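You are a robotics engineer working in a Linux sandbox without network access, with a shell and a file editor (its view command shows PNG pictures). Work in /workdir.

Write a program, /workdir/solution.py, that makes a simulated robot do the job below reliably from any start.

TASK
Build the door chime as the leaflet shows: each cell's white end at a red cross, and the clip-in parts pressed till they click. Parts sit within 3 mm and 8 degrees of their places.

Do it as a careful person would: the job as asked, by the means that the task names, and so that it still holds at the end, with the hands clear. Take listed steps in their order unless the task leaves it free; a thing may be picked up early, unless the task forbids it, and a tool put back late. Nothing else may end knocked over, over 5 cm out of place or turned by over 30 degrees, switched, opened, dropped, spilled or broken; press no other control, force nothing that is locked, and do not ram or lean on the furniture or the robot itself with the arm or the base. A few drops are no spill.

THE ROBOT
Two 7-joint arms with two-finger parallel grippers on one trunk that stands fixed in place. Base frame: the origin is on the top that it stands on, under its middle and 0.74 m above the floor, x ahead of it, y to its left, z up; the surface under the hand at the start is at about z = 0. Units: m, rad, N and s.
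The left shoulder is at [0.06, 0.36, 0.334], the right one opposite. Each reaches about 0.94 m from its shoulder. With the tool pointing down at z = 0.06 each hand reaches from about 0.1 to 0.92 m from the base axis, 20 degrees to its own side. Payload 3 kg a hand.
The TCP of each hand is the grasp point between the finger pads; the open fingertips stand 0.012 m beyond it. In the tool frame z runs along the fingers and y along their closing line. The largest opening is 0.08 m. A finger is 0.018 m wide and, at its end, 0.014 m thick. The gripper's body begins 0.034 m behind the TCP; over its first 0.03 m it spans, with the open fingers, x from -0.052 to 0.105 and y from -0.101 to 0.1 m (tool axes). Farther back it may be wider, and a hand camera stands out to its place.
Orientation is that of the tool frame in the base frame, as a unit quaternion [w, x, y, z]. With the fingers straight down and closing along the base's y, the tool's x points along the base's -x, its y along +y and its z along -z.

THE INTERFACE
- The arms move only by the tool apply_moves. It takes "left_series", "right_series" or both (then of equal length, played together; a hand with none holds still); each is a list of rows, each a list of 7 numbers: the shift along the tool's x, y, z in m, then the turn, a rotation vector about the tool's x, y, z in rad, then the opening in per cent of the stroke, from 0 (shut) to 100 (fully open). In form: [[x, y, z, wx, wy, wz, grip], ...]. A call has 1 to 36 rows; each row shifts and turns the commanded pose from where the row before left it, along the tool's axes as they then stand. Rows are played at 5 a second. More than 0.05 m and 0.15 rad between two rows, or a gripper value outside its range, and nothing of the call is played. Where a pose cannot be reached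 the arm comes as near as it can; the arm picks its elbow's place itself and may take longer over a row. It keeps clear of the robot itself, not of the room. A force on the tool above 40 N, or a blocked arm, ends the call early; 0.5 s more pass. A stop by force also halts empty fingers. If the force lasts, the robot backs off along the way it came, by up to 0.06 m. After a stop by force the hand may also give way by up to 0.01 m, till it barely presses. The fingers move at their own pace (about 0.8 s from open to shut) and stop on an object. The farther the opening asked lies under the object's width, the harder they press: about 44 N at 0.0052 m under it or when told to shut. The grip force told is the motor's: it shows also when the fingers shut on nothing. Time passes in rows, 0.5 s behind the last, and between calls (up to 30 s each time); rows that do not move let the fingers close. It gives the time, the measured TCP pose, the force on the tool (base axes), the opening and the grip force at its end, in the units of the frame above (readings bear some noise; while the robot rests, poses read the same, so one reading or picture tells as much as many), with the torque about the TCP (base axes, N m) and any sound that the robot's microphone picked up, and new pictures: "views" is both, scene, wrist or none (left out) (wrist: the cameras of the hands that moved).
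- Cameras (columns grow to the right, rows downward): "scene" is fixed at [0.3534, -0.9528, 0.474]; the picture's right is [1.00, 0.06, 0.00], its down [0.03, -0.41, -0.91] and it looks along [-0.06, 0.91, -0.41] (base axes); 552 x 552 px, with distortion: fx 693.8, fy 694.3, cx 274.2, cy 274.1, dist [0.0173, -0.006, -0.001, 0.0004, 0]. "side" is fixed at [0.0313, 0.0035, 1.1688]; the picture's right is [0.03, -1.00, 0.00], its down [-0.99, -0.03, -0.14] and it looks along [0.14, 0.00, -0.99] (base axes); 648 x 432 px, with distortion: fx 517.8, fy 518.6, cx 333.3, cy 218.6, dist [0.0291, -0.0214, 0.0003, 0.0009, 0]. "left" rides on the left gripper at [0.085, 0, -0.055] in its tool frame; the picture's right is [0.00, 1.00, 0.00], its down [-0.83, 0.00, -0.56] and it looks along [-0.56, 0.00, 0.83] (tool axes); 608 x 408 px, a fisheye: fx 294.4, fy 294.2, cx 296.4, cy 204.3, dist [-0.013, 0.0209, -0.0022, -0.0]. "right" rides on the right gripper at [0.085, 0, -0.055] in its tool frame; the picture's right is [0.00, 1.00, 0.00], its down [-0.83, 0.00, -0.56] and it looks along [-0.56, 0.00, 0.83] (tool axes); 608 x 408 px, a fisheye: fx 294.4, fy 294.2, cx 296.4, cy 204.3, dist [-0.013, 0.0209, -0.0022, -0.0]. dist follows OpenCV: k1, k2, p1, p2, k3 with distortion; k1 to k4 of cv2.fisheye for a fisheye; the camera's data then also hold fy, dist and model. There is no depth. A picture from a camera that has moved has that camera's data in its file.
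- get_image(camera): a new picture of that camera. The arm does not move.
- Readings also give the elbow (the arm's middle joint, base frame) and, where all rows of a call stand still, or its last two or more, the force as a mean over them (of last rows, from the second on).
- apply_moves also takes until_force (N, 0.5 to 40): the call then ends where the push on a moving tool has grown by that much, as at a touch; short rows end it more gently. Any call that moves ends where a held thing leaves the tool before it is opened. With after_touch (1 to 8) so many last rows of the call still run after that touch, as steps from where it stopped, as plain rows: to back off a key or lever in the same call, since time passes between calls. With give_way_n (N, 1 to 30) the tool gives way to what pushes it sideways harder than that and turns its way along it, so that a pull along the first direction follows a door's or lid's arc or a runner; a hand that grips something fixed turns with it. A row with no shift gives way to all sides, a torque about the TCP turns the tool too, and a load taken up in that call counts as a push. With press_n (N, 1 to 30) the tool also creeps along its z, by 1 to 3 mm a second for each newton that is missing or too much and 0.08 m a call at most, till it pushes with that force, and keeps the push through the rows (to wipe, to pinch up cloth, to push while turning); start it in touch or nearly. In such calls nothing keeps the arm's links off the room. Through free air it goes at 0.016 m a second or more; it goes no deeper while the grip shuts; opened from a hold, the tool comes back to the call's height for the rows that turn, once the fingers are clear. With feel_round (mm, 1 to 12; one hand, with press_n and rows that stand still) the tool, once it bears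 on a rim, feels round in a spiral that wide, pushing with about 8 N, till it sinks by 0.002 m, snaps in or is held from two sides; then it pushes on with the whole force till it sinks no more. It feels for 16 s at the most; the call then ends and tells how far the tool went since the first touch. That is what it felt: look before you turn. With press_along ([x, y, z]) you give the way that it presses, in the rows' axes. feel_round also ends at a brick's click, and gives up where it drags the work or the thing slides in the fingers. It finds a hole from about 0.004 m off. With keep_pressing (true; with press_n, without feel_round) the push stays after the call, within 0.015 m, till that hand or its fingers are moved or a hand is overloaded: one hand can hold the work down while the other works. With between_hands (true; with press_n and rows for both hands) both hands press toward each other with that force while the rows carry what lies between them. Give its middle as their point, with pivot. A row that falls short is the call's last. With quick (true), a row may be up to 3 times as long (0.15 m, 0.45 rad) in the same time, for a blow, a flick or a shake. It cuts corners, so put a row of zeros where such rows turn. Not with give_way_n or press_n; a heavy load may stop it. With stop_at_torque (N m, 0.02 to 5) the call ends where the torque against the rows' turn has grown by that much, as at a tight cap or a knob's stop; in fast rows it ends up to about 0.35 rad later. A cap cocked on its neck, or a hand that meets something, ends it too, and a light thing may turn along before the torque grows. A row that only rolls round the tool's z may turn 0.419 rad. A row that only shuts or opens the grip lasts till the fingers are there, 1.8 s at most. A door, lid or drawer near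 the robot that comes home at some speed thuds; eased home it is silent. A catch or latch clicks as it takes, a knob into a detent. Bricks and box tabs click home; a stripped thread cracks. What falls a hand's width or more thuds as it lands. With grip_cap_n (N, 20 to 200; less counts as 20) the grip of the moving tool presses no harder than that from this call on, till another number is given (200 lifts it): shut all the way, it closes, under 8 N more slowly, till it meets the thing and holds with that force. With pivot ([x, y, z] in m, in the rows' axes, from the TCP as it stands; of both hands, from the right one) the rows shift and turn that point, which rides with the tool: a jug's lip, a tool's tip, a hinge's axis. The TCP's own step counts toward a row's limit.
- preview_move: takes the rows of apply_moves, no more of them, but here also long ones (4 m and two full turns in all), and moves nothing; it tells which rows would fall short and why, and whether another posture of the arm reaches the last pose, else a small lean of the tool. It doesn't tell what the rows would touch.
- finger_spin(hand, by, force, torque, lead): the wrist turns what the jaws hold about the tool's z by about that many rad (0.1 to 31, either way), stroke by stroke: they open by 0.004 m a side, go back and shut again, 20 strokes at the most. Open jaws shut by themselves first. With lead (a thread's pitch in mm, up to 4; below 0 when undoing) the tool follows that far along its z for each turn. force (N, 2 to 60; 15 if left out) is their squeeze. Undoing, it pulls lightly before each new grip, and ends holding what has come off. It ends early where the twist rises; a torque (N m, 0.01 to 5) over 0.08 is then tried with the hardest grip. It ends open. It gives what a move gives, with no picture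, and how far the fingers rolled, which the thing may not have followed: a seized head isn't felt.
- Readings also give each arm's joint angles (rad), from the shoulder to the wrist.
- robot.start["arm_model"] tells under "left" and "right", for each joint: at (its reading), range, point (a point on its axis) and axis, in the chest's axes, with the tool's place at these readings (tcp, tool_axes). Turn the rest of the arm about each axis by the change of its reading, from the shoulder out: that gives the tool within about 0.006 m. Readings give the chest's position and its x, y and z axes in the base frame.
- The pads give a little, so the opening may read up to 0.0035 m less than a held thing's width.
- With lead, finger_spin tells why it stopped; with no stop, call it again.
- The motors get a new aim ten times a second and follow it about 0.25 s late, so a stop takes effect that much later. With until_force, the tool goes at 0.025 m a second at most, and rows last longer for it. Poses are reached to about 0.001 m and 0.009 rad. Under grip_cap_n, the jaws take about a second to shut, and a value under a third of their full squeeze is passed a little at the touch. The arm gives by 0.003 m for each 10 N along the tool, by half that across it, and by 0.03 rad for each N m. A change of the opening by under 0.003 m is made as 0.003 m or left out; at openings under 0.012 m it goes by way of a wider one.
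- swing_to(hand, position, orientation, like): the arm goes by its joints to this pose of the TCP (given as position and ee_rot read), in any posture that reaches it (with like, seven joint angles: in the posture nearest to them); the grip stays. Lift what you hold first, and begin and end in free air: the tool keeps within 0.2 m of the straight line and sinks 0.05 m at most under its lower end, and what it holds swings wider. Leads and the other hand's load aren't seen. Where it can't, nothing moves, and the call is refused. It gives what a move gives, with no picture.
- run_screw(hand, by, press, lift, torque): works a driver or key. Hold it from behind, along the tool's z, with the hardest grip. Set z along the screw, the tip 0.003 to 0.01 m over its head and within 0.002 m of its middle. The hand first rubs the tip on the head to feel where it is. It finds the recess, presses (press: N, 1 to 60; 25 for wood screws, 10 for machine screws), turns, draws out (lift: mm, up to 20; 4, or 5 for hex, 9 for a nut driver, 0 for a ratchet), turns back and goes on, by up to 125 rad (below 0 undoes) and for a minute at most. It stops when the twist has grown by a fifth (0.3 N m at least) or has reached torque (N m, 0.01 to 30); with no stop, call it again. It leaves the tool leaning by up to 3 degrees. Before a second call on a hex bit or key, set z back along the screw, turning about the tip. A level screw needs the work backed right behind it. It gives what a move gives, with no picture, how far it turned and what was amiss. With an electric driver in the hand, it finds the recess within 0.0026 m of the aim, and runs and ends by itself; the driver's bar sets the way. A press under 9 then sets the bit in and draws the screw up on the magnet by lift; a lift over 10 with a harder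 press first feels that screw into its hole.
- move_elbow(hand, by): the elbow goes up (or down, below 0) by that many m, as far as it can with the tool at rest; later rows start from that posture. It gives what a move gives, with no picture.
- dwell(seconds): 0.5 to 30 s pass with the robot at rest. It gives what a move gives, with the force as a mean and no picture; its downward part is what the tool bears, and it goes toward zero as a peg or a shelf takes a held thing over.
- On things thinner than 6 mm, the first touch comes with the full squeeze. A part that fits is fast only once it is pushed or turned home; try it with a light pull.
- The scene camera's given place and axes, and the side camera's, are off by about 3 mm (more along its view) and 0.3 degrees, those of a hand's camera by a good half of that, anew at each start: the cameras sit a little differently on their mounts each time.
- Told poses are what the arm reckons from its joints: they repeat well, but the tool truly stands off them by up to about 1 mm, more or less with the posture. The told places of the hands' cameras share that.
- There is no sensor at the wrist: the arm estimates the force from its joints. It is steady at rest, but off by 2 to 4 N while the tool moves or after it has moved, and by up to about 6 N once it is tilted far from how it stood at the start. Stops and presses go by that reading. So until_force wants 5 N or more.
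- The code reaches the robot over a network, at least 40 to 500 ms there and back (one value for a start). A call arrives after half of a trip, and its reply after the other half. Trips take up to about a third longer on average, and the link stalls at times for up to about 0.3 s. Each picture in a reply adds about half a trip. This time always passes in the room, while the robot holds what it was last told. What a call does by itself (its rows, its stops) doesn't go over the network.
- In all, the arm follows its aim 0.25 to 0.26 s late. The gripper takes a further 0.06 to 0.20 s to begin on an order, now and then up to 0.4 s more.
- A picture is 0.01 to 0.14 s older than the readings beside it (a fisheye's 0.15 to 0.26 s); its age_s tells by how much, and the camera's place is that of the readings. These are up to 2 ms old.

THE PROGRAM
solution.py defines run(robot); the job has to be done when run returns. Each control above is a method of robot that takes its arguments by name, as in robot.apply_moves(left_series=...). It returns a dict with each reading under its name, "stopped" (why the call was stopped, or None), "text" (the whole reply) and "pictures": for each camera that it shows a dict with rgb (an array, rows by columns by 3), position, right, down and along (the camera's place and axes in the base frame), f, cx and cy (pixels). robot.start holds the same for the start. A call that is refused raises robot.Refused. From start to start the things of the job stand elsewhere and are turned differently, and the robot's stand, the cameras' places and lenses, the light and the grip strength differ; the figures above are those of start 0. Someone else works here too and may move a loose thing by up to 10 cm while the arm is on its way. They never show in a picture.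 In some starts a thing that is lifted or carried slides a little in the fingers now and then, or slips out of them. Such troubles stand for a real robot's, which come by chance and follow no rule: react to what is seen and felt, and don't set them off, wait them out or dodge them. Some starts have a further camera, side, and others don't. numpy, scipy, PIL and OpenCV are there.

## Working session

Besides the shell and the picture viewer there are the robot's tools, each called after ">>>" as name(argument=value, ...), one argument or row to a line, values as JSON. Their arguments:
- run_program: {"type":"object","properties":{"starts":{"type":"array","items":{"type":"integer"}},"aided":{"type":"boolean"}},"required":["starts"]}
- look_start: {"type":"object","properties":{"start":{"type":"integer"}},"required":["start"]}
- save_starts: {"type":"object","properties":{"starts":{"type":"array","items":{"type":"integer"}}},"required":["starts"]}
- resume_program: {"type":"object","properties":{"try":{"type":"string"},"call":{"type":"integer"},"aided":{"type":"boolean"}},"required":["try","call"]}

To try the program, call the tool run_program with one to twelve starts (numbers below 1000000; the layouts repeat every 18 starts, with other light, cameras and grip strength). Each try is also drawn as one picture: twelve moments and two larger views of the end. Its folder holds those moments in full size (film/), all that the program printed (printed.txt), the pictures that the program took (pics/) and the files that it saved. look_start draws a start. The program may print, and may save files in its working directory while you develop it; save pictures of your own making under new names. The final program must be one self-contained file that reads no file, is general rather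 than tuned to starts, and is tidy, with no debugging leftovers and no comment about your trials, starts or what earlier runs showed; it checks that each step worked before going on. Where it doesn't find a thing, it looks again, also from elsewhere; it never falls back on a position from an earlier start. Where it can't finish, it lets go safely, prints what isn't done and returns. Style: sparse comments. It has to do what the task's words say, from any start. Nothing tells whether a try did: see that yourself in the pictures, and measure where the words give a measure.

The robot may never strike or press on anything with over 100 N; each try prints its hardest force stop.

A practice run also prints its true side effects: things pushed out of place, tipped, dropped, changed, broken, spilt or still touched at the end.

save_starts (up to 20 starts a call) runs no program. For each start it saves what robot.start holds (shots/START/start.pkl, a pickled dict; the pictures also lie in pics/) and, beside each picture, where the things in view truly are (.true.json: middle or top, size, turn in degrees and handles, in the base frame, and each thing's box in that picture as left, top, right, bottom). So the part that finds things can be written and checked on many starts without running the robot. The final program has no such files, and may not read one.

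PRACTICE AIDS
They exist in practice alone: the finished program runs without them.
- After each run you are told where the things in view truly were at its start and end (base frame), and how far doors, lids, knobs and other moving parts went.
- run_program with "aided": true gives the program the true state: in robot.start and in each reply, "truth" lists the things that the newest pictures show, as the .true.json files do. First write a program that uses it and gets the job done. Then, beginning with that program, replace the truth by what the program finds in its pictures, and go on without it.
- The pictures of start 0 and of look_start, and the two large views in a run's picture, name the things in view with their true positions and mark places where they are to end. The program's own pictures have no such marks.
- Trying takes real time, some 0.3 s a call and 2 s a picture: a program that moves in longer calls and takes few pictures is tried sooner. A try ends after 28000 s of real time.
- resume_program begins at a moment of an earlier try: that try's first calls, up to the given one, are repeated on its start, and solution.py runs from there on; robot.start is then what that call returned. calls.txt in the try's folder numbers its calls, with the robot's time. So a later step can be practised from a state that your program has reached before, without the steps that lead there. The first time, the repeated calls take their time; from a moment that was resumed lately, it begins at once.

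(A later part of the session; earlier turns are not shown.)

View /workdir/runs/012_start0/film.png

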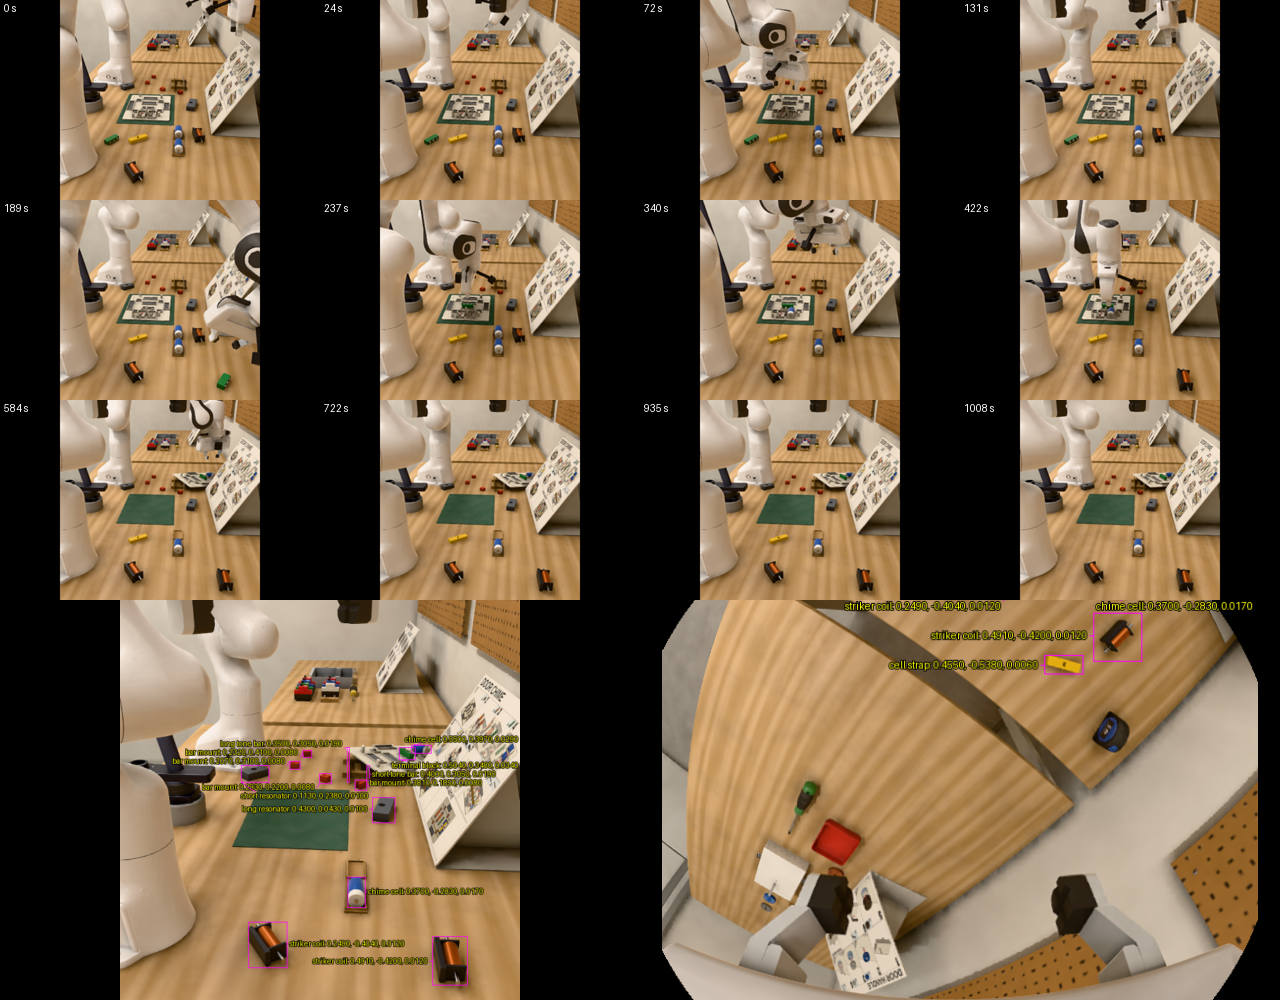

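```bash
cd /workdir && cat > lg.sh <<'E'
#!/bin/bash
sed -e 's/stop: stopped in row \([0-9]*\) ([a-z]* hand): the force on the tool changed[^|]*|/touch r\1/' -e 's/ heard: None |//' -e 's/ real [0-9]* cpu [0-9]*//' "$1" | awk '/\[v[0-9]+\]/{v=$2" "substr($3,1,1); next} {print $0 (v?"   "v:""); v=""}' | cut -c1-${W:-175}
E
chmod +x lg.sh; ./lg.sh runs/012_start1/log.txt; grep -n 'v01[34]' runs/012_start1/log.txt
```

```text
  97.5 mounts [0.7 -0.4 -0.5 mm | -0.1 -0.1 -0.1 deg] [0.1 0.5 2.9 mm | 0.1 0.3 0.1 deg] (345.2 219.6 6.3 mm) 6 []   [v013] r
 150.0 inspect long resonator <long resonator (0 1 0) 0.993 0.234 0.0726 False>   [v014] l
 150.0 move long resonator left (270.3 529.0 10.3 mm) (0 1 0) -> (158.5 765.3 42.0 mm) (-1 -0 -0) False
 160.2 locate [0.7 0.5 0.9 mm | 0.0 0.0 0.0 deg] 0.993   [v015] l
 163.8 at part (1.1 -0.1 1.1 mm)
 165.8 width -0.0003
 171.3 hold [-0.5 0.0 -1.6 mm | -0.0 -1.0 0.0 deg] 0.964   [v016] l
 174.8 put [0.0 -0.3 0.3 mm | 0.0 -0.2 0.0 deg]
 176.7 move long resonator left (150.1 779.7 42.0 mm) (-1 -0 -0) -> (150.0 780.0 0.0 mm) (0 0 1) False
 180.1 locate [-0.4 1.3 0.3 mm | -0.1 -0.0 0.4 deg] 0.914   [v017] l
 183.8 at part (-0.9 0.1 -0.4 mm)
 186.2 width 0.0001
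 190.1 hold [-0.4 0.1 -1.7 mm | 0.2 -0.1 -0.1 deg] 1   [v018] l
 194.0    touch r12 F [0.9, -0.1, 1.5] z 25.2 w 20.1
 194.0 put [-1.1 0.2 1.9 mm | -0.2 -0.1 0.1 deg]
 196.7 move long resonator left (148.9 780.1 17.0 mm) (0 0 1) -> (268.2 219.8 6.3 mm) (0 0 1) True
 201.9 locate [-1.2 0.2 0.2 mm | -0.1 -0.0 -0.1 deg] 0.925   [v019] l
 205.4 at part (-0.4 0.1 0.4 mm)
 207.3 width 0.0001
 222.1 hold [0.7 0.2 -1.1 mm | -0.0 -0.2 -0.2 deg] 0.888   [v020] l
 222.1 plate [-0.9 1.0 0.1 mm | -0.1 -0.2 0.3 deg] 0.833
 227.3    touch r16 heard: snap | F [-0.4, -0.1, -2.3] z 35.1 w 20.1
 227.3 push 15 [0.3 -0.1 3.5 mm | -0.0 0.2 -0.2 deg] True
 229.5 plate [-1.1 -1.6 0.0 mm | -0.2 -0.2 -0.2 deg] 0.91   [v021] l
 229.5 sits [0.0 0.0 0.5 mm | -0.1 0.8 0.1 deg] 0.84
 241.4 inspect bar mount <bar mount (1 0 0) 1 0.194 0.152 False>   [v022] l
 241.4 move bar mount left (524.0 345.7 8.0 mm) (1 0 0) -> (181.5 780.0 8.0 mm) (1 0 0) False
 245.2 locate [-0.0 -0.5 0.4 mm | -0.0 0.0 0.1 deg] 0.964   [v023] l
 248.9 at part (0.5 0.2 0.4 mm)
 250.9 width -0.0013
 254.7 hold [-1.9 0.0 -1.2 mm | 0.0 0.9 0.0 deg] 1   [v024] l
 258.4 put [-0.4 0.3 1.4 mm | 0.2 0.2 -0.4 deg]
 260.3 move bar mount left (169.6 780.3 8.0 mm) (1 0 0) -> (170.0 780.0 0.0 mm) (0 0 1) False
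 262.6 locate [-2.9 0.1 0.3 mm | -0.0 0.1 0.5 deg] 0.931   [v025] l
 266.2 at part (-0.3 -0.5 -0.6 mm)
 268.2 width -0.0017
 271.5 hold [-0.6 0.0 0.0 mm | 0.0 0.3 0.0 deg] 1   [v026] l
 275.2    touch r11 F [1.2, -1.1, 2.9] z 24.3 w 16.3
 275.2 put [-0.2 0.2 3.5 mm | 0.1 0.3 0.1 deg]
 277.1 move bar mount left (169.7 780.3 11.5 mm) (0 0 1) -> (293.1 163.8 6.4 mm) (0 0 1) True
 280.9 locate [-1.7 0.5 0.8 mm | -0.0 0.0 0.2 deg] 1   [v027] l
 284.4 at part (0.0 -0.2 -0.5 mm)
 286.3 width -0.001
 302.8 hold [2.7 -0.1 -2.9 mm | -0.0 0.4 -0.0 deg] 0.828   [v028] l
 302.8 plate [-0.2 -0.4 -0.3 mm | -0.1 0.1 0.1 deg] 0.91
 307.6    touch r14 F [1.3, -0.1, 1.5] z 33.3 w 15.0
 307.6 push 15 [-0.4 -0.1 9.5 mm | -0.1 -0.0 -0.2 deg] False
 309.2 hold [-4.0 0.3 2.0 mm | -0.0 -1.0 0.0 deg] 1   [v029] l
 309.2 plate [0.1 -0.1 0.1 mm | -0.1 0.1 -0.1 deg] 0.838
 313.6    touch r12 F [0.7, -0.8, 3.2] z 28.7 w 15.6
 313.6 push 15 [0.3 -0.5 2.8 mm | 0.2 0.1 0.2 deg] False
 316.3    touch r8 heard: snap | F [0.2, -0.9, 2.1] z 27.5 w 15.6
 316.3 push 24 [0.6 -0.2 1.6 mm | -0.4 0.3 0.2 deg] True
 318.6 plate [0.7 -0.1 -0.1 mm | -0.0 0.0 0.1 deg] 0.842   [v030] l
 318.6 sits [0.0 -0.0 1.6 mm | 0.1 1.8 -0.6 deg] 0.6
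 332.6 inspect bar mount <bar mount (1 0 0) 0.983 0.257 0.126 False>   [v031] l
 332.6 move bar mount left (417.4 389.5 8.0 mm) (1 0 0) -> (164.2 790.0 8.0 mm) (1 0 0) False
 335.9 locate [0.3 0.2 0.9 mm | -0.0 -0.0 0.1 deg] 1   [v032] l
 339.5 at part (-0.5 0.2 0.5 mm)
 341.4 width -0.0016
 352.3 hold [1.5 0.1 -1.5 mm | -0.0 -0.2 0.0 deg] 1   [v033] l
 355.9 put [0.3 0.4 1.6 mm | 0.1 -0.1 -0.2 deg]
 357.8 move bar mount left (170.3 780.4 8.0 mm) (1 0 0) -> (170.0 780.0 0.0 mm) (0 0 1) False
 366.4 locate [-1.2 -2.9 0.3 mm | -0.1 -0.0 0.1 deg] 0.975   [v034] l
 369.8 at part (0.5 0.0 1.0 mm)
 372.0 width -0.0017
 385.0 hold [0.4 0.1 -1.0 mm | 0.0 0.3 0.0 deg] 0.979   [v035] l
 388.9    touch r12 F [1.5, 0.1, 2.1] z 22.5 w 16.3
 388.9 put [-0.1 0.8 2.8 mm | 0.1 -0.1 0.1 deg]
 390.9 move bar mount left (169.9 780.8 11.5 mm) (0 0 1) -> (293.6 273.5 6.1 mm) (0 0 1) True
 394.4 locate [-1.6 -1.1 0.5 mm | 0.0 -0.0 0.1 deg] 0.985   [v036] l
 397.9 at part (-0.7 -0.4 0.7 mm)
 400.1 width -0.001
 414.0 hold [2.4 -0.3 -3.0 mm | -0.0 0.3 -0.0 deg] 0.808   [v037] l
 414.0 plate [-0.3 0.5 0.5 mm | -0.2 -0.0 0.1 deg] 0.915
 418.7    touch r13 F [-0.2, 0.1, 2.1] z 34.8 w 15.0
 418.7 push 15 [-0.2 0.0 9.6 mm | -0.2 -0.0 0.1 deg] False
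 420.3 hold [-4.6 0.3 2.3 mm | 0.0 -1.4 0.0 deg] 0.958   [v038] l
 420.3 plate [0.4 -0.2 -0.2 mm | -0.3 0.1 0.0 deg] 0.897
 424.8    touch r12 heard: snap | F [1.5, 0.5, 1.8] z 29.0 w 15.6
 424.8 push 15 [-0.2 -0.2 1.5 mm | 0.2 0.3 0.0 deg] True
 427.0 plate [-0.7 -1.0 -0.2 mm | -0.3 -0.0 0.1 deg] 0.908   [v039] l
 427.0 sits [0.0 -0.0 1.1 mm | -0.6 1.7 -0.2 deg] 0.704
 436.6 locate [3.5 2.8 0.0 mm | 0.0 0.0 0.0 deg] 0.987   [v040] l
 436.6 move long tone bar left (449.5 504.8 19.0 mm) (0 0 1) -> (293.1 217.4 17.2 mm) (0 0 1) True
 449.5 locate [-0.7 -1.2 0.0 mm | 0.0 0.0 0.0 deg] 0.981   [v041] l
 454.3 at part (0.2 0.3 -0.5 mm)
 456.4 width -0.0006   [v042] l
 456.4 bar in hand [125.0 -0.0 -0.0 mm | 0.0 0.0 0.0 deg] 0.463
 469.4 plate [-0.0 0.6 0.3 mm | -0.2 -0.2 -0.1 deg] 0.839   [v043] l
 473.9    touch r14 F [-0.2, 0.5, -1.1] z 56.7 w 2.4
 473.9 bar down [0.6 0.1 9.7 mm | -0.2 -0.0 0.0 deg]
 475.5 plate [-0.1 -0.2 1.0 mm | -0.2 -0.2 0.1 deg] 0.831   [v044] l
 479.2    touch r9 F [1.0, 0.0, -1.4] z 56.9 w 2.4
 479.2 bar down [0.3 0.2 8.8 mm | 0.0 0.0 0.1 deg]
 480.9 plate [-0.4 0.2 -1.1 mm | -0.2 -0.1 0.1 deg] 0.848   [v045] l
 484.9    touch r9 F [1.6, 2.2, 3.2] z 54.1 w 2.4
 484.9 bar down [-0.1 0.7 7.1 mm | -0.2 -0.0 0.0 deg]
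 487.1 plate [-0.0 -0.2 0.0 mm | -0.1 -0.1 -0.0 deg] 0.838   [v046] l
 493.1    touch r13 F [0.9, 0.3, 1.8] z 59.6 w 0.0   [v047] l
 493.1 push 15 [-0.2 0.1 3.8 mm | -0.1 0.1 0.0 deg] False
 495.5    touch r7 F [0.7, -0.6, 1.6] z 59.0 w 0.0
 495.5 push 24 [0.7 0.1 3.2 mm | -0.2 -0.0 -0.1 deg] False
 498.6    touch r10 F [0.3, 0.0, 4.3] z 56.2 w 0.0
 498.6 push 33 [-0.2 -0.4 0.4 mm | 0.0 -0.2 -0.1 deg] False
 500.5 plate [-0.4 0.4 0.2 mm | -0.2 0.0 -0.0 deg] 0.829   [v048] l
 500.5 end
14:  97.5   [v013] right real 280 cpu 15
16: 150.0   [v014] left real 453 cpu 47
```

```bash
cd /workdir && ./lg.sh runs/012_start4/log.txt
```

```text
  82.3 mounts [-3.8 1.1 -1.0 mm | -0.2 0.1 -0.0 deg] [2.1 -0.2 0.4 mm | -0.2 0.0 -0.1 deg] (345.1 20.1 7.1 mm) 15 []   [v013] r
 120.3 inspect coil <coil (1 0 0) 0.922 0.165 0.625 False>   [v014] r
 120.3 move coil right (333.2 -214.6 12.3 mm) (1 0 0) -> (450.0 -540.0 0.0 mm) (0 0 1) False
 124.9 locate [-0.6 0.4 0.3 mm | -0.1 -0.1 0.2 deg] 0.815   [v015] r
 128.6 at part (-0.3 -0.5 0.1 mm)
 130.6 width -0.0005
 134.9 hold [0.5 0.0 -0.3 mm | -0.0 -0.3 0.0 deg] 0.872   [v016] r
 138.9    touch r12 F [0.3, 1.7, 0.6] z 30.6 w 51.5
 138.9 put [-0.5 -0.6 0.6 mm | -0.4 -0.0 -0.1 deg]
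 140.9 move coil right (449.5 -540.7 16.2 mm) (0 0 1) -> (345.2 99.1 7.0 mm) (0 0 1) True
 144.5 locate [0.7 -0.3 1.1 mm | -0.0 0.0 0.1 deg] 0.947   [v017] r
 148.1 at part (-0.1 -0.2 0.3 mm)
 150.1 width -0.0023
 155.7 hold [-0.4 0.1 -0.2 mm | -0.0 -0.2 -0.0 deg] 0.976   [v018] r
 155.7 plate [-0.4 -0.1 0.2 mm | -0.2 -0.1 0.1 deg] 0.894
 161.6    touch r19 F [0.1, -0.9, 2.3] z 32.7 w 21.7
 161.6 push 15 [0.5 0.4 1.4 mm | -0.2 -0.4 0.2 deg] False
 164.2    touch r8 heard: snap | F [0.1, 1.1, -3.2] z 31.1 w 21.7
 164.2 push 24 [0.4 0.3 -0.2 mm | 0.3 -0.2 0.2 deg] True
 166.3 plate [0.7 0.2 -0.2 mm | -0.3 -0.0 -0.1 deg] 0.901   [v019] r
 166.3 sits [0.0 0.0 0.4 mm | -0.6 0.4 0.2 deg] 0.738
 198.0 inspect coil <coil (1 0 0) 0.875 0.152 0.526 False>   [v020] l
 198.0 move coil left (214.5 -368.7 12.6 mm) (1 0 0) -> (110.0 -140.0 0.0 mm) (0 0 1) False
 213.0 locate [1.1 -0.6 -0.3 mm | 0.1 -0.1 0.4 deg] 0.75   [v021] l
 216.7 at part (-1.0 0.3 -0.2 mm)
 218.7 width -0.0008
 236.1 hold [-1.4 0.2 -1.6 mm | -0.1 -0.9 0.1 deg] 0.848   [v022] l
 239.8    touch r11 F [-0.9, 1.9, 0.2] z 32.4 w 51.2
 239.8 put [-0.1 -0.3 1.3 mm | 0.2 0.0 -0.0 deg]
 241.8 move coil left (109.9 -140.3 16.2 mm) (0 0 1) -> (345.5 47.3 7.1 mm) (0 0 1) True
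 245.4 locate [-2.4 2.0 1.2 mm | -0.1 0.0 -0.1 deg] 0.867   [v023] l
 248.9 at part (0.2 -0.4 -0.7 mm)
 251.0 width -0.0023
 255.2 hold [-0.7 0.2 -2.5 mm | 0.0 -0.2 -0.0 deg] 0.816   [v024] l
 255.2 plate [-0.3 0.4 0.3 mm | -0.1 -0.1 -0.1 deg] 0.814
 260.7    touch r17 F [0.3, 1.7, -0.8] z 32.0 w 21.7
 260.7 push 15 [-0.1 -0.6 3.8 mm | 0.4 -0.1 0.0 deg] False
 263.1    touch r7 heard: snap | F [1.7, 1.6, -3.5] z 30.4 w 21.7
 263.1 push 24 [-0.1 0.1 2.2 mm | -0.2 -0.4 0.2 deg] True
 265.3 plate [-0.6 0.6 -0.3 mm | -0.1 0.1 0.1 deg] 0.801   [v025] l
 265.3 sits [0.0 0.0 1.3 mm | -0.2 1.3 0.0 deg] 0.654
 281.9 inspect terminal block <terminal block (1 0 0) 0.984 0.245 0.0844 False>   [v026] r
 281.9 move terminal block right (356.0 -413.1 7.3 mm) (1 0 0) -> (470.0 -480.0 0.0 mm) (0 0 1) False
 290.5 locate [-0.6 0.5 1.0 mm | 0.1 0.0 0.1 deg] 1   [v027] r
 294.1 at part (-0.8 0.1 -0.8 mm)
 296.1 width -0.001
 311.1 hold [1.9 -0.1 -1.0 mm | -0.1 -0.1 0.1 deg] 0.983   [v028] r
 315.1    touch r12 F [-0.4, -0.9, -0.9] z 19.9 w 47.0
 315.1 put [0.3 -0.3 2.6 mm | -0.1 0.0 -0.5 deg]
 317.0 move terminal block right (470.4 -480.3 11.0 mm) (0 0 1) -> (344.5 2.3 7.1 mm) (0 0 1) True
 325.7 locate [0.1 0.8 0.9 mm | 0.0 -0.0 0.4 deg] 0.929   [v029] r
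 329.3 at part (0.1 -0.3 0.1 mm)
 331.3 width -0.001
 339.4 hold [1.4 0.1 -1.8 mm | 0.0 3.0 0.0 deg] 1   [v030] r
 339.4 plate [-0.1 -0.0 -0.1 mm | -0.0 -0.0 0.0 deg] 0.847
 345.1    touch r18 F [-0.2, 0.8, 1.2] z 29.2 w 13.0
 345.1 push 15 [0.3 0.1 3.4 mm | -0.1 -0.2 0.4 deg] False
 347.6    touch r8 F [-2.0, -1.5, 0.4] z 29.0 w 13.0
 347.6 push 24 [0.2 0.4 3.2 mm | -0.1 -0.4 -0.4 deg] False
 350.3    touch r8 F [-2.1, -0.1, -0.4] z 29.0 w 13.0
 350.3 push 33 [0.2 -0.1 3.2 mm | 0.1 0.0 -0.1 deg] False
 352.5 plate [-1.8 0.1 -0.3 mm | -0.0 0.0 -0.4 deg] 0.859   [v031] r
 359.4    touch r15 F [-2.4, -0.4, 0.6] z 42.6 w 0.0   [v032] r
 359.4 push 15 [0.3 1.4 1.7 mm | 0.1 -0.3 -0.1 deg] False
 362.1    touch r8 heard: snap | F [-1.0, 0.0, 0.0] z 41.3 w 0.0
 362.1 push 24 [0.1 -0.1 0.4 mm | -0.1 0.1 -0.1 deg] True
 364.0 plate [0.1 0.3 0.2 mm | -0.1 -0.0 -0.0 deg] 0.855   [v033] r
 364.0 sits [0.0 0.0 0.1 mm | -1.8 -0.5 0.3 deg] 0.678
 364.0 end
```

```bash
cd /workdir && ./lg.sh runs/012_start2/log.txt | grep -v 'at part'
```

```text
  81.4 mounts [-0.2 0.7 -1.9 mm | -0.2 -0.1 -0.0 deg] [-2.7 0.9 3.6 mm | 0.0 -0.1 -0.0 deg] (295.8 -130.1 7.1 mm) 4 []   [v013] r
 118.6 inspect short resonator <short resonator (0 1 0) 1 0.269 0.118 False>   [v014] r
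 118.6 move short resonator right (146.2 242.4 9.5 mm) (0 1 0) -> (498.5 365.3 31.0 mm) (-1 -0 -0) False
 148.9     ! swing_clear raised no way for the right arm
 148.9     ! travel raised no way for the right arm
 148.9 PRINT no way for the right arm; trying again
 158.9 move short resonator right (146.2 242.4 9.5 mm) (0 1 0) -> (370.0 383.0 10.1 mm) (0 1 0) False   [v015] r
 170.6 locate [0.1 0.7 1.5 mm | -0.1 -0.0 0.5 deg] 0.792   [v016] r
 175.7 width 0
 184.3 hold [-0.1 0.4 -0.8 mm | -0.1 0.1 0.2 deg] 0.883   [v017] r
 187.8 put [0.3 -0.7 -0.1 mm | -0.1 -0.1 -0.1 deg]
 189.6 move short resonator left (370.3 399.3 10.1 mm) (0 1 0) -> (490.0 380.0 -0.0 mm) (0 0 1) False
 210.8 locate [-1.5 1.3 0.0 mm | 0.3 0.0 0.0 deg] 0.927   [v018] l
 216.1 width -0.0004
 219.2 hold [-0.1 0.1 -0.6 mm | 0.0 0.6 0.0 deg] 0.987   [v019] l
 222.9    touch r12 F [-0.9, 1.4, 2.1] z 23.9 w 61.6
 222.9 put [-0.7 -0.5 2.0 mm | -0.4 0.0 -0.0 deg]
 224.9 move short resonator left (489.3 379.5 17.0 mm) (0 0 1) -> (372.8 -130.4 7.2 mm) (0 0 1) True
 228.3 locate [0.1 2.0 0.6 mm | 0.0 -0.0 -0.2 deg] 0.934   [v020] l
 233.4 width 0
 236.5 hold [0.0 -0.1 -0.4 mm | 0.0 0.1 0.0 deg] 0.913   [v021] l
 236.5 plate [-1.5 2.0 -0.3 mm | -0.2 0.2 0.1 deg] 0.891
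 242.1    touch r19 F [-0.5, -1.1, 1.4] z 35.1 w 20.0
 242.1 push 15 [0.4 -0.5 3.0 mm | 0.1 0.0 0.2 deg] False
 244.7    touch r9 F [-0.5, -2.0, 1.1] z 35.2 w 20.0
 244.7 push 24 [0.5 -0.3 3.1 mm | 0.1 0.0 0.2 deg] False
 247.7    touch r11 heard: snap | F [-0.3, -1.4, 1.4] z 33.5 w 20.0
 247.7 push 33 [0.6 0.5 1.4 mm | -0.1 0.0 0.2 deg] True
 249.7 plate [0.1 -0.4 -0.2 mm | -0.2 0.1 0.2 deg] 0.883   [v022] l
 249.7 sits [-0.0 0.0 0.2 mm | -0.4 -0.4 0.3 deg] 0.718
 252.8 inspect bar mount <bar mount (1 0 0) 1 0.23 0.114 False>   [v023] l
 252.8 move bar mount left (118.7 -116.9 8.6 mm) (1 0 0) -> (500.0 385.8 8.0 mm) (1 0 0) False
 265.4 locate [0.1 -1.5 0.8 mm | -0.0 0.0 0.0 deg] 0.97   [v024] l
 270.5 width -0.0019
 273.9 hold [2.1 -0.1 -1.8 mm | 0.0 -1.6 -0.0 deg] 0.906   [v025] l
 277.7    touch r12 F [-0.9, -0.8, -0.4] z 17.1 w 21.1
 277.7 put [0.7 -0.6 3.2 mm | 0.0 0.0 -0.1 deg]
 279.5 move bar mount left (490.7 379.4 8.0 mm) (1 0 0) -> (490.0 380.0 0.0 mm) (0 0 1) False
 285.9 locate [-3.6 0.5 0.8 mm | -0.0 0.0 -0.5 deg] 0.961   [v026] l
 291.5 width -0.0017
 304.4 hold [0.1 0.1 -1.4 mm | 0.0 0.2 -0.0 deg] 0.975   [v027] l
 308.0    touch r12 F [1.4, 0.1, 3.5] z 24.3 w 16.3
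 308.0 put [0.0 -0.5 3.9 mm | 0.0 -0.1 -0.1 deg]
 308.0 PRINT the bar mount met something on its way down; trying again
 320.4 hold [-0.0 -0.0 0.2 mm | -0.0 0.2 0.0 deg] 0.864   [v028] l
 323.9    touch r11 F [-0.6, -1.5, 1.5] z 18.7 w 16.3
 323.9 put [-0.8 -0.3 1.2 mm | -0.1 -0.2 0.0 deg]
 333.8 inspect bar mount <bar mount (1 0 0) 0.864 0.186 0.156 False>   [v030] l
 333.8 move bar mount left (488.8 381.6 8.5 mm) (1 0 0) -> (490.0 380.0 0.0 mm) (0 0 1) False
 337.7 locate [-2.1 -0.8 0.6 mm | -0.0 0.1 -0.1 deg] 0.938   [v031] l
 342.8 width -0.0017
 355.2 hold [0.8 0.1 -1.3 mm | -0.0 0.2 0.0 deg] 0.954   [v032] l
 358.8    touch r12 F [-0.5, 0.5, 1.7] z 24.2 w 16.3
 358.8 put [0.8 -0.2 5.1 mm | -0.2 0.2 0.1 deg]
 358.8 PRINT the bar mount met something on its way down; trying again
 368.5 hold [-0.3 0.1 0.4 mm | 0.0 0.0 -0.0 deg] 0.917   [v033] l
 371.8 put [0.2 0.7 1.0 mm | 0.2 -0.2 0.0 deg]
 389.0 inspect bar mount <bar mount (1 0 0) 0.938 0.148 0.11 False>   [v035] l
 389.0 move bar mount left (488.8 383.3 8.2 mm) (1 0 0) -> (490.0 380.0 0.0 mm) (0 0 1) False
 403.7 locate [-1.1 -0.4 0.6 mm | -0.0 0.1 0.0 deg] 0.931   [v036] l
 409.0 width -0.0016
 415.2 hold [-0.2 0.2 -1.1 mm | -0.0 -0.0 0.0 deg] 0.978   [v037] l
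 418.9    touch r12 F [-0.3, 0.7, 3.0] z 23.3 w 16.3
 418.9 put [0.5 0.9 3.8 mm | 0.0 -0.2 0.2 deg]
 418.9 PRINT the bar mount met something on its way down; trying again
 427.7 hold [0.0 0.0 0.3 mm | -0.0 0.7 0.0 deg] 0.955   [v038] l
 430.9 put [0.1 0.1 0.9 mm | -0.1 -0.1 -0.2 deg]
 448.9 inspect bar mount <bar mount (1 0 0) 0.935 0.141 0.192 False>   [v040] l
 448.9 move bar mount left (336.7 134.0 8.1 mm) (1 0 0) -> (584.2 290.0 8.0 mm) (1 0 0) False
 455.9 locate [1.7 1.5 0.5 mm | -0.0 -0.0 -0.6 deg] 0.943   [v041] l
 461.1 width -0.0014
 463.4 hold [-0.3 0.1 -0.7 mm | -0.0 -2.0 -0.0 deg] 1   [v042] l
 466.9 put [0.1 -0.3 0.8 mm | 0.2 -0.2 0.1 deg]
 468.7 move bar mount left (590.1 279.7 8.0 mm) (1 0 0) -> (590.0 280.0 0.0 mm) (0 0 1) False
 471.0 locate [0.9 -2.3 0.8 mm | -0.0 -0.0 -0.5 deg] 0.933   [v043] l
 476.3 width -0.0017
 484.2 hold [0.7 0.2 -1.7 mm | -0.0 0.9 0.0 deg] 1   [v044] l
 487.8    touch r12 F [0.9, -3.1, 2.6] z 22.5 w 16.3
 487.8 put [0.5 1.1 4.0 mm | 0.2 -0.2 -0.2 deg]
 487.8 PRINT the bar mount met something on its way down; trying again
 498.2 hold [0.0 0.0 -0.2 mm | 0.0 -0.4 -0.0 deg] 0.864   [v045] l
 502.1    touch r12 F [-1.3, -0.5, 2.1] z 18.5 w 16.3
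 502.1 put [-0.2 0.1 1.3 mm | 0.1 0.0 0.0 deg]
 516.5 inspect bar mount <bar mount (1 0 0) 0.955 0.198 0.184 False>   [v047] l
 516.5 move bar mount left (295.0 129.1 8.2 mm) (1 0 0) -> (230.0 188.5 8.0 mm) (1 0 0) False
 522.9 locate [-1.4 1.3 0.2 mm | 0.0 0.0 -0.4 deg] 0.854   [v048] l
 528.1 width -0.0014
 552.2 hold [-1.3 0.0 -0.9 mm | -0.0 -0.8 -0.0 deg] 0.909   [v049] l
 556.0    touch r12 F [0.2, -2.2, 1.4] z 15.0 w 16.6
 556.0 put [0.6 0.6 1.2 mm | -0.1 -0.4 -0.2 deg]
 558.0 move bar mount left (230.7 200.6 8.0 mm) (1 0 0) -> (230.0 200.0 0.0 mm) (0 0 1) False
 574.8 locate [-0.8 2.7 0.7 mm | 0.1 -0.0 0.0 deg] 0.95   [v050] l
 579.9 width -0.0017
 596.6 hold [-0.4 0.1 -1.6 mm | 0.0 0.0 -0.0 deg] 1   [v051] l
 600.2    touch r12 F [1.2, -2.5, 1.3] z 24.3 w 16.3
 600.2 put [0.5 0.7 4.1 mm | 0.1 -0.1 -0.2 deg]
 600.2 PRINT the bar mount met something on its way down; trying again
 620.3     ! swing_clear raised no way for the left arm
 620.3     ! travel raised no way for the left arm
 630.7 hold [-0.1 0.0 0.1 mm | 0.0 0.1 -0.0 deg] 1   [v052] l
 634.1    touch r11 F [1.8, -1.5, 2.7] z 24.2 w 16.3
 634.1 put [-0.2 0.1 3.8 mm | -0.1 -0.0 0.0 deg]
 640.6    touch r12 F [2.3, 0.4, 3.0] z 23.9 w 16.3   [v053] l
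 650.3 inspect bar mount <bar mount (1 0 0) 0.983 0.211 0.171 False>   [v055] l
 650.3 move bar mount left (588.7 280.2 8.9 mm) (1 0 0) -> (590.0 280.0 0.0 mm) (0 0 1) False
 657.4 locate [1.0 -1.2 -0.1 mm | -0.1 -0.0 -0.3 deg] 0.912   [v056] l
 662.9 width -0.0017
 679.6 hold [-1.1 0.0 1.1 mm | -0.0 -0.1 -0.0 deg] 1   [v057] l
 682.9 put [-0.6 0.1 0.5 mm | -0.2 0.1 0.1 deg]
 684.7 move bar mount left (589.4 280.1 11.5 mm) (0 0 1) -> (344.4 -175.3 6.6 mm) (0 0 1) True
 688.4 locate [-1.6 0.6 0.7 mm | -0.0 -0.0 -0.7 deg] 1   [v058] l
 693.6 width -0.001
 697.7 hold [0.5 0.6 0.2 mm | 0.0 -1.3 0.0 deg] 0.523   [v059] l
 697.7 hold [-2.9 0.2 -0.9 mm | -0.0 -0.6 0.0 deg] 0.955
 697.7 plate [0.4 0.4 0.3 mm | 0.0 0.1 0.1 deg] 0.856
 702.7    touch r17 F [-1.6, -3.0, 1.4] z 32.5 w 15.6
 702.7 push 15 [0.3 -0.9 5.4 mm | 0.2 -0.2 -0.2 deg] False
 704.1 hold [-0.3 0.1 -0.0 mm | -0.0 -0.8 0.0 deg] 0.955   [v060] l
 704.1 plate [-0.4 -0.2 -0.3 mm | 0.0 0.1 -0.0 deg] 0.874
 708.3    touch r12 heard: snap | F [1.0, -0.8, 0.5] z 28.4 w 15.6
 708.3 push 15 [0.4 -0.3 1.6 mm | -0.1 0.2 0.1 deg] True
 710.3 plate [0.2 1.0 -0.1 mm | 0.0 0.2 0.2 deg] 0.834   [v061] l
 710.3 sits [0.0 0.0 0.7 mm | 0.4 1.5 -0.5 deg] 0.675
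 724.4 inspect bar mount <bar mount (1 0 0) 0.915 0.153 0.135 False>   [v062] r
 724.4 move bar mount right (450.7 -93.1 8.5 mm) (1 0 0) -> (380.0 -654.2 8.0 mm) (1 0 0) False
 727.4 locate [-0.8 -0.1 0.6 mm | -0.0 0.0 0.3 deg] 0.956   [v063] r
 732.5 width -0.0014
 735.7 hold [-1.1 0.4 1.3 mm | 0.0 -1.7 -0.0 deg] 1   [v064] r
 739.2 put [0.4 -0.6 -0.2 mm | 0.0 -0.3 -0.2 deg]
 741.0 move bar mount right (370.5 -660.6 8.0 mm) (1 0 0) -> (370.0 -660.0 0.0 mm) (0 0 1) False
 743.3 locate [-1.7 -1.0 1.0 mm | -0.0 0.1 -0.4 deg] 0.957   [v065] r
 748.4 width -0.0016
 751.5 hold [0.6 0.4 -1.1 mm | 0.1 0.1 -0.1 deg] 0.955   [v066] r
 755.2    touch r12 F [-2.8, -2.9, 2.4] z 22.1 w 16.4
 755.2 put [-0.4 0.5 2.8 mm | 0.0 0.1 -0.1 deg]
 757.0 move bar mount right (369.6 -659.4 11.5 mm) (0 0 1) -> (344.4 -80.1 6.6 mm) (0 0 1) True
 760.7 locate [0.9 0.7 1.0 mm | -0.0 -0.0 1.2 deg] 0.971   [v067] r
 765.9 width -0.0012
 772.1 hold [-1.2 0.4 -1.2 mm | -0.0 -2.0 0.0 deg] 0.897   [v068] r
 772.1 plate [1.2 -1.5 0.4 mm | -0.2 -0.0 -0.0 deg] 0.916
 777.5    touch r19 F [0.8, 1.5, -0.3] z 29.5 w 15.6
 777.5 push 15 [-0.3 0.1 2.0 mm | -0.1 0.4 -0.0 deg] False
 779.8    touch r7 heard: snap | F [2.0, 0.8, -2.7] z 28.1 w 15.6
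 779.8 push 24 [-0.3 -0.5 0.6 mm | 0.2 -0.3 -0.1 deg] True
 781.9 plate [-0.2 0.0 -0.2 mm | -0.2 0.1 -0.2 deg] 0.845   [v069] r
 781.9 sits [0.0 -0.0 1.0 mm | 0.4 1.7 -0.2 deg] 0.855
 796.5 locate [-1.5 2.5 0.0 mm | 0.0 0.0 0.0 deg] 0.994   [v070] l
 796.5 move short tone bar left (448.5 156.5 19.0 mm) (0 0 1) -> (345.5 -128.6 17.8 mm) (0 0 1) True
 804.5 locate [0.7 -0.8 0.0 mm | 0.0 0.0 -0.5 deg] 0.973   [v071] l
 811.4 width -0.0007   [v072] l
 811.4 bar in hand [124.0 0.3 0.0 mm | 0.0 0.0 0.0 deg] 0.485
 816.9 plate [-1.5 1.3 -0.2 mm | -0.2 0.1 -0.1 deg] 0.799   [v073] l
 821.4 bar down [0.1 -0.6 7.3 mm | 0.2 -0.1 0.3 deg]
 823.4 plate [-0.2 -0.1 0.0 mm | -0.2 0.1 0.1 deg] 0.862   [v074] l
 829.6    touch r15 F [-0.3, -0.7, 0.6] z 56.2 w 0.0   [v075] l
 829.6 push 15 [1.0 0.0 0.3 mm | 0.2 -0.1 0.3 deg] False
 832.1    touch r7 F [-0.3, -1.1, 0.7] z 56.2 w 0.0
 832.1 push 24 [0.1 0.2 0.3 mm | -0.3 -0.2 -0.2 deg] False
 834.9    touch r9 F [-1.0, 0.6, 3.5] z 56.1 w 0.0
 834.9 push 33 [0.3 0.3 0.2 mm | 0.1 -0.4 0.0 deg] False
 836.7 plate [-0.0 -0.2 -0.1 mm | -0.1 0.1 -0.1 deg] 0.817   [v076] l
 836.7 end
```

```bash
cd /workdir && cat >> dev.py <<'E'
KINDS={k.name:k for k in KIT}
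def scene_of(v,skip=None):
    d=v.d; L=[(PLATE,d['plate'])]+[(KINDS[n].shape,d['plate']@s) for n,s in d['seated']]+[(KINDS[n].shape,p) for i,(n,p) in enumerate(d['loose']) if i!=skip]
    return L
def overlay(v,shape,poses,others,k=4,size=(130,110)):
    c=v.project(apply(poses[0],shape.middle)); out=[draw(v,[],k,c,size,0.6)]
    for p in poses:
        o=Outline(v,shape,p,others,3.0); o.search(p,2); out.append(draw(v,[(o,p)],k,c,size,0.6))
    return out
def mm(s): return '[%s | %s]'%(' '.join('%5.1f'%x for x in s[:3]*1e3),' '.join('%5.1f'%x for x in s[3:]/DEG))
E
cat > x.py <<'E'
from dev import *
ims=[]
for f in ('012_start1/v028','012_start4/v030','012_start1/v020'):
    v=loadv(f'runs/{f}.pkl'); n,ih=v.d['held']; k=KINDS[n]; p=v.tool@ih; others=scene_of(v)
    q,s=fit([v],k.shape,p,others,IN_FINGERS,(6,3,2),v.tool[:3,:3]); print(n,mm(step_between(ih,inverse(v.tool)@q)),s)
    ims+=overlay(v,k.shape,[p,q],others,3,(170,130))
save('v/a.png',grid(ims,3))
E
python x.py
```

```text
bar mount [  2.7  -0.2  -2.9 |  -0.0   0.4  -0.0] 0.8152137302926609
terminal block [  1.4   0.1  -1.8 |   0.0   3.0   0.0] 1.0
long resonator [  0.8   0.2  -1.1 |   0.0  -0.2  -0.2] 0.8863849421807876
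```

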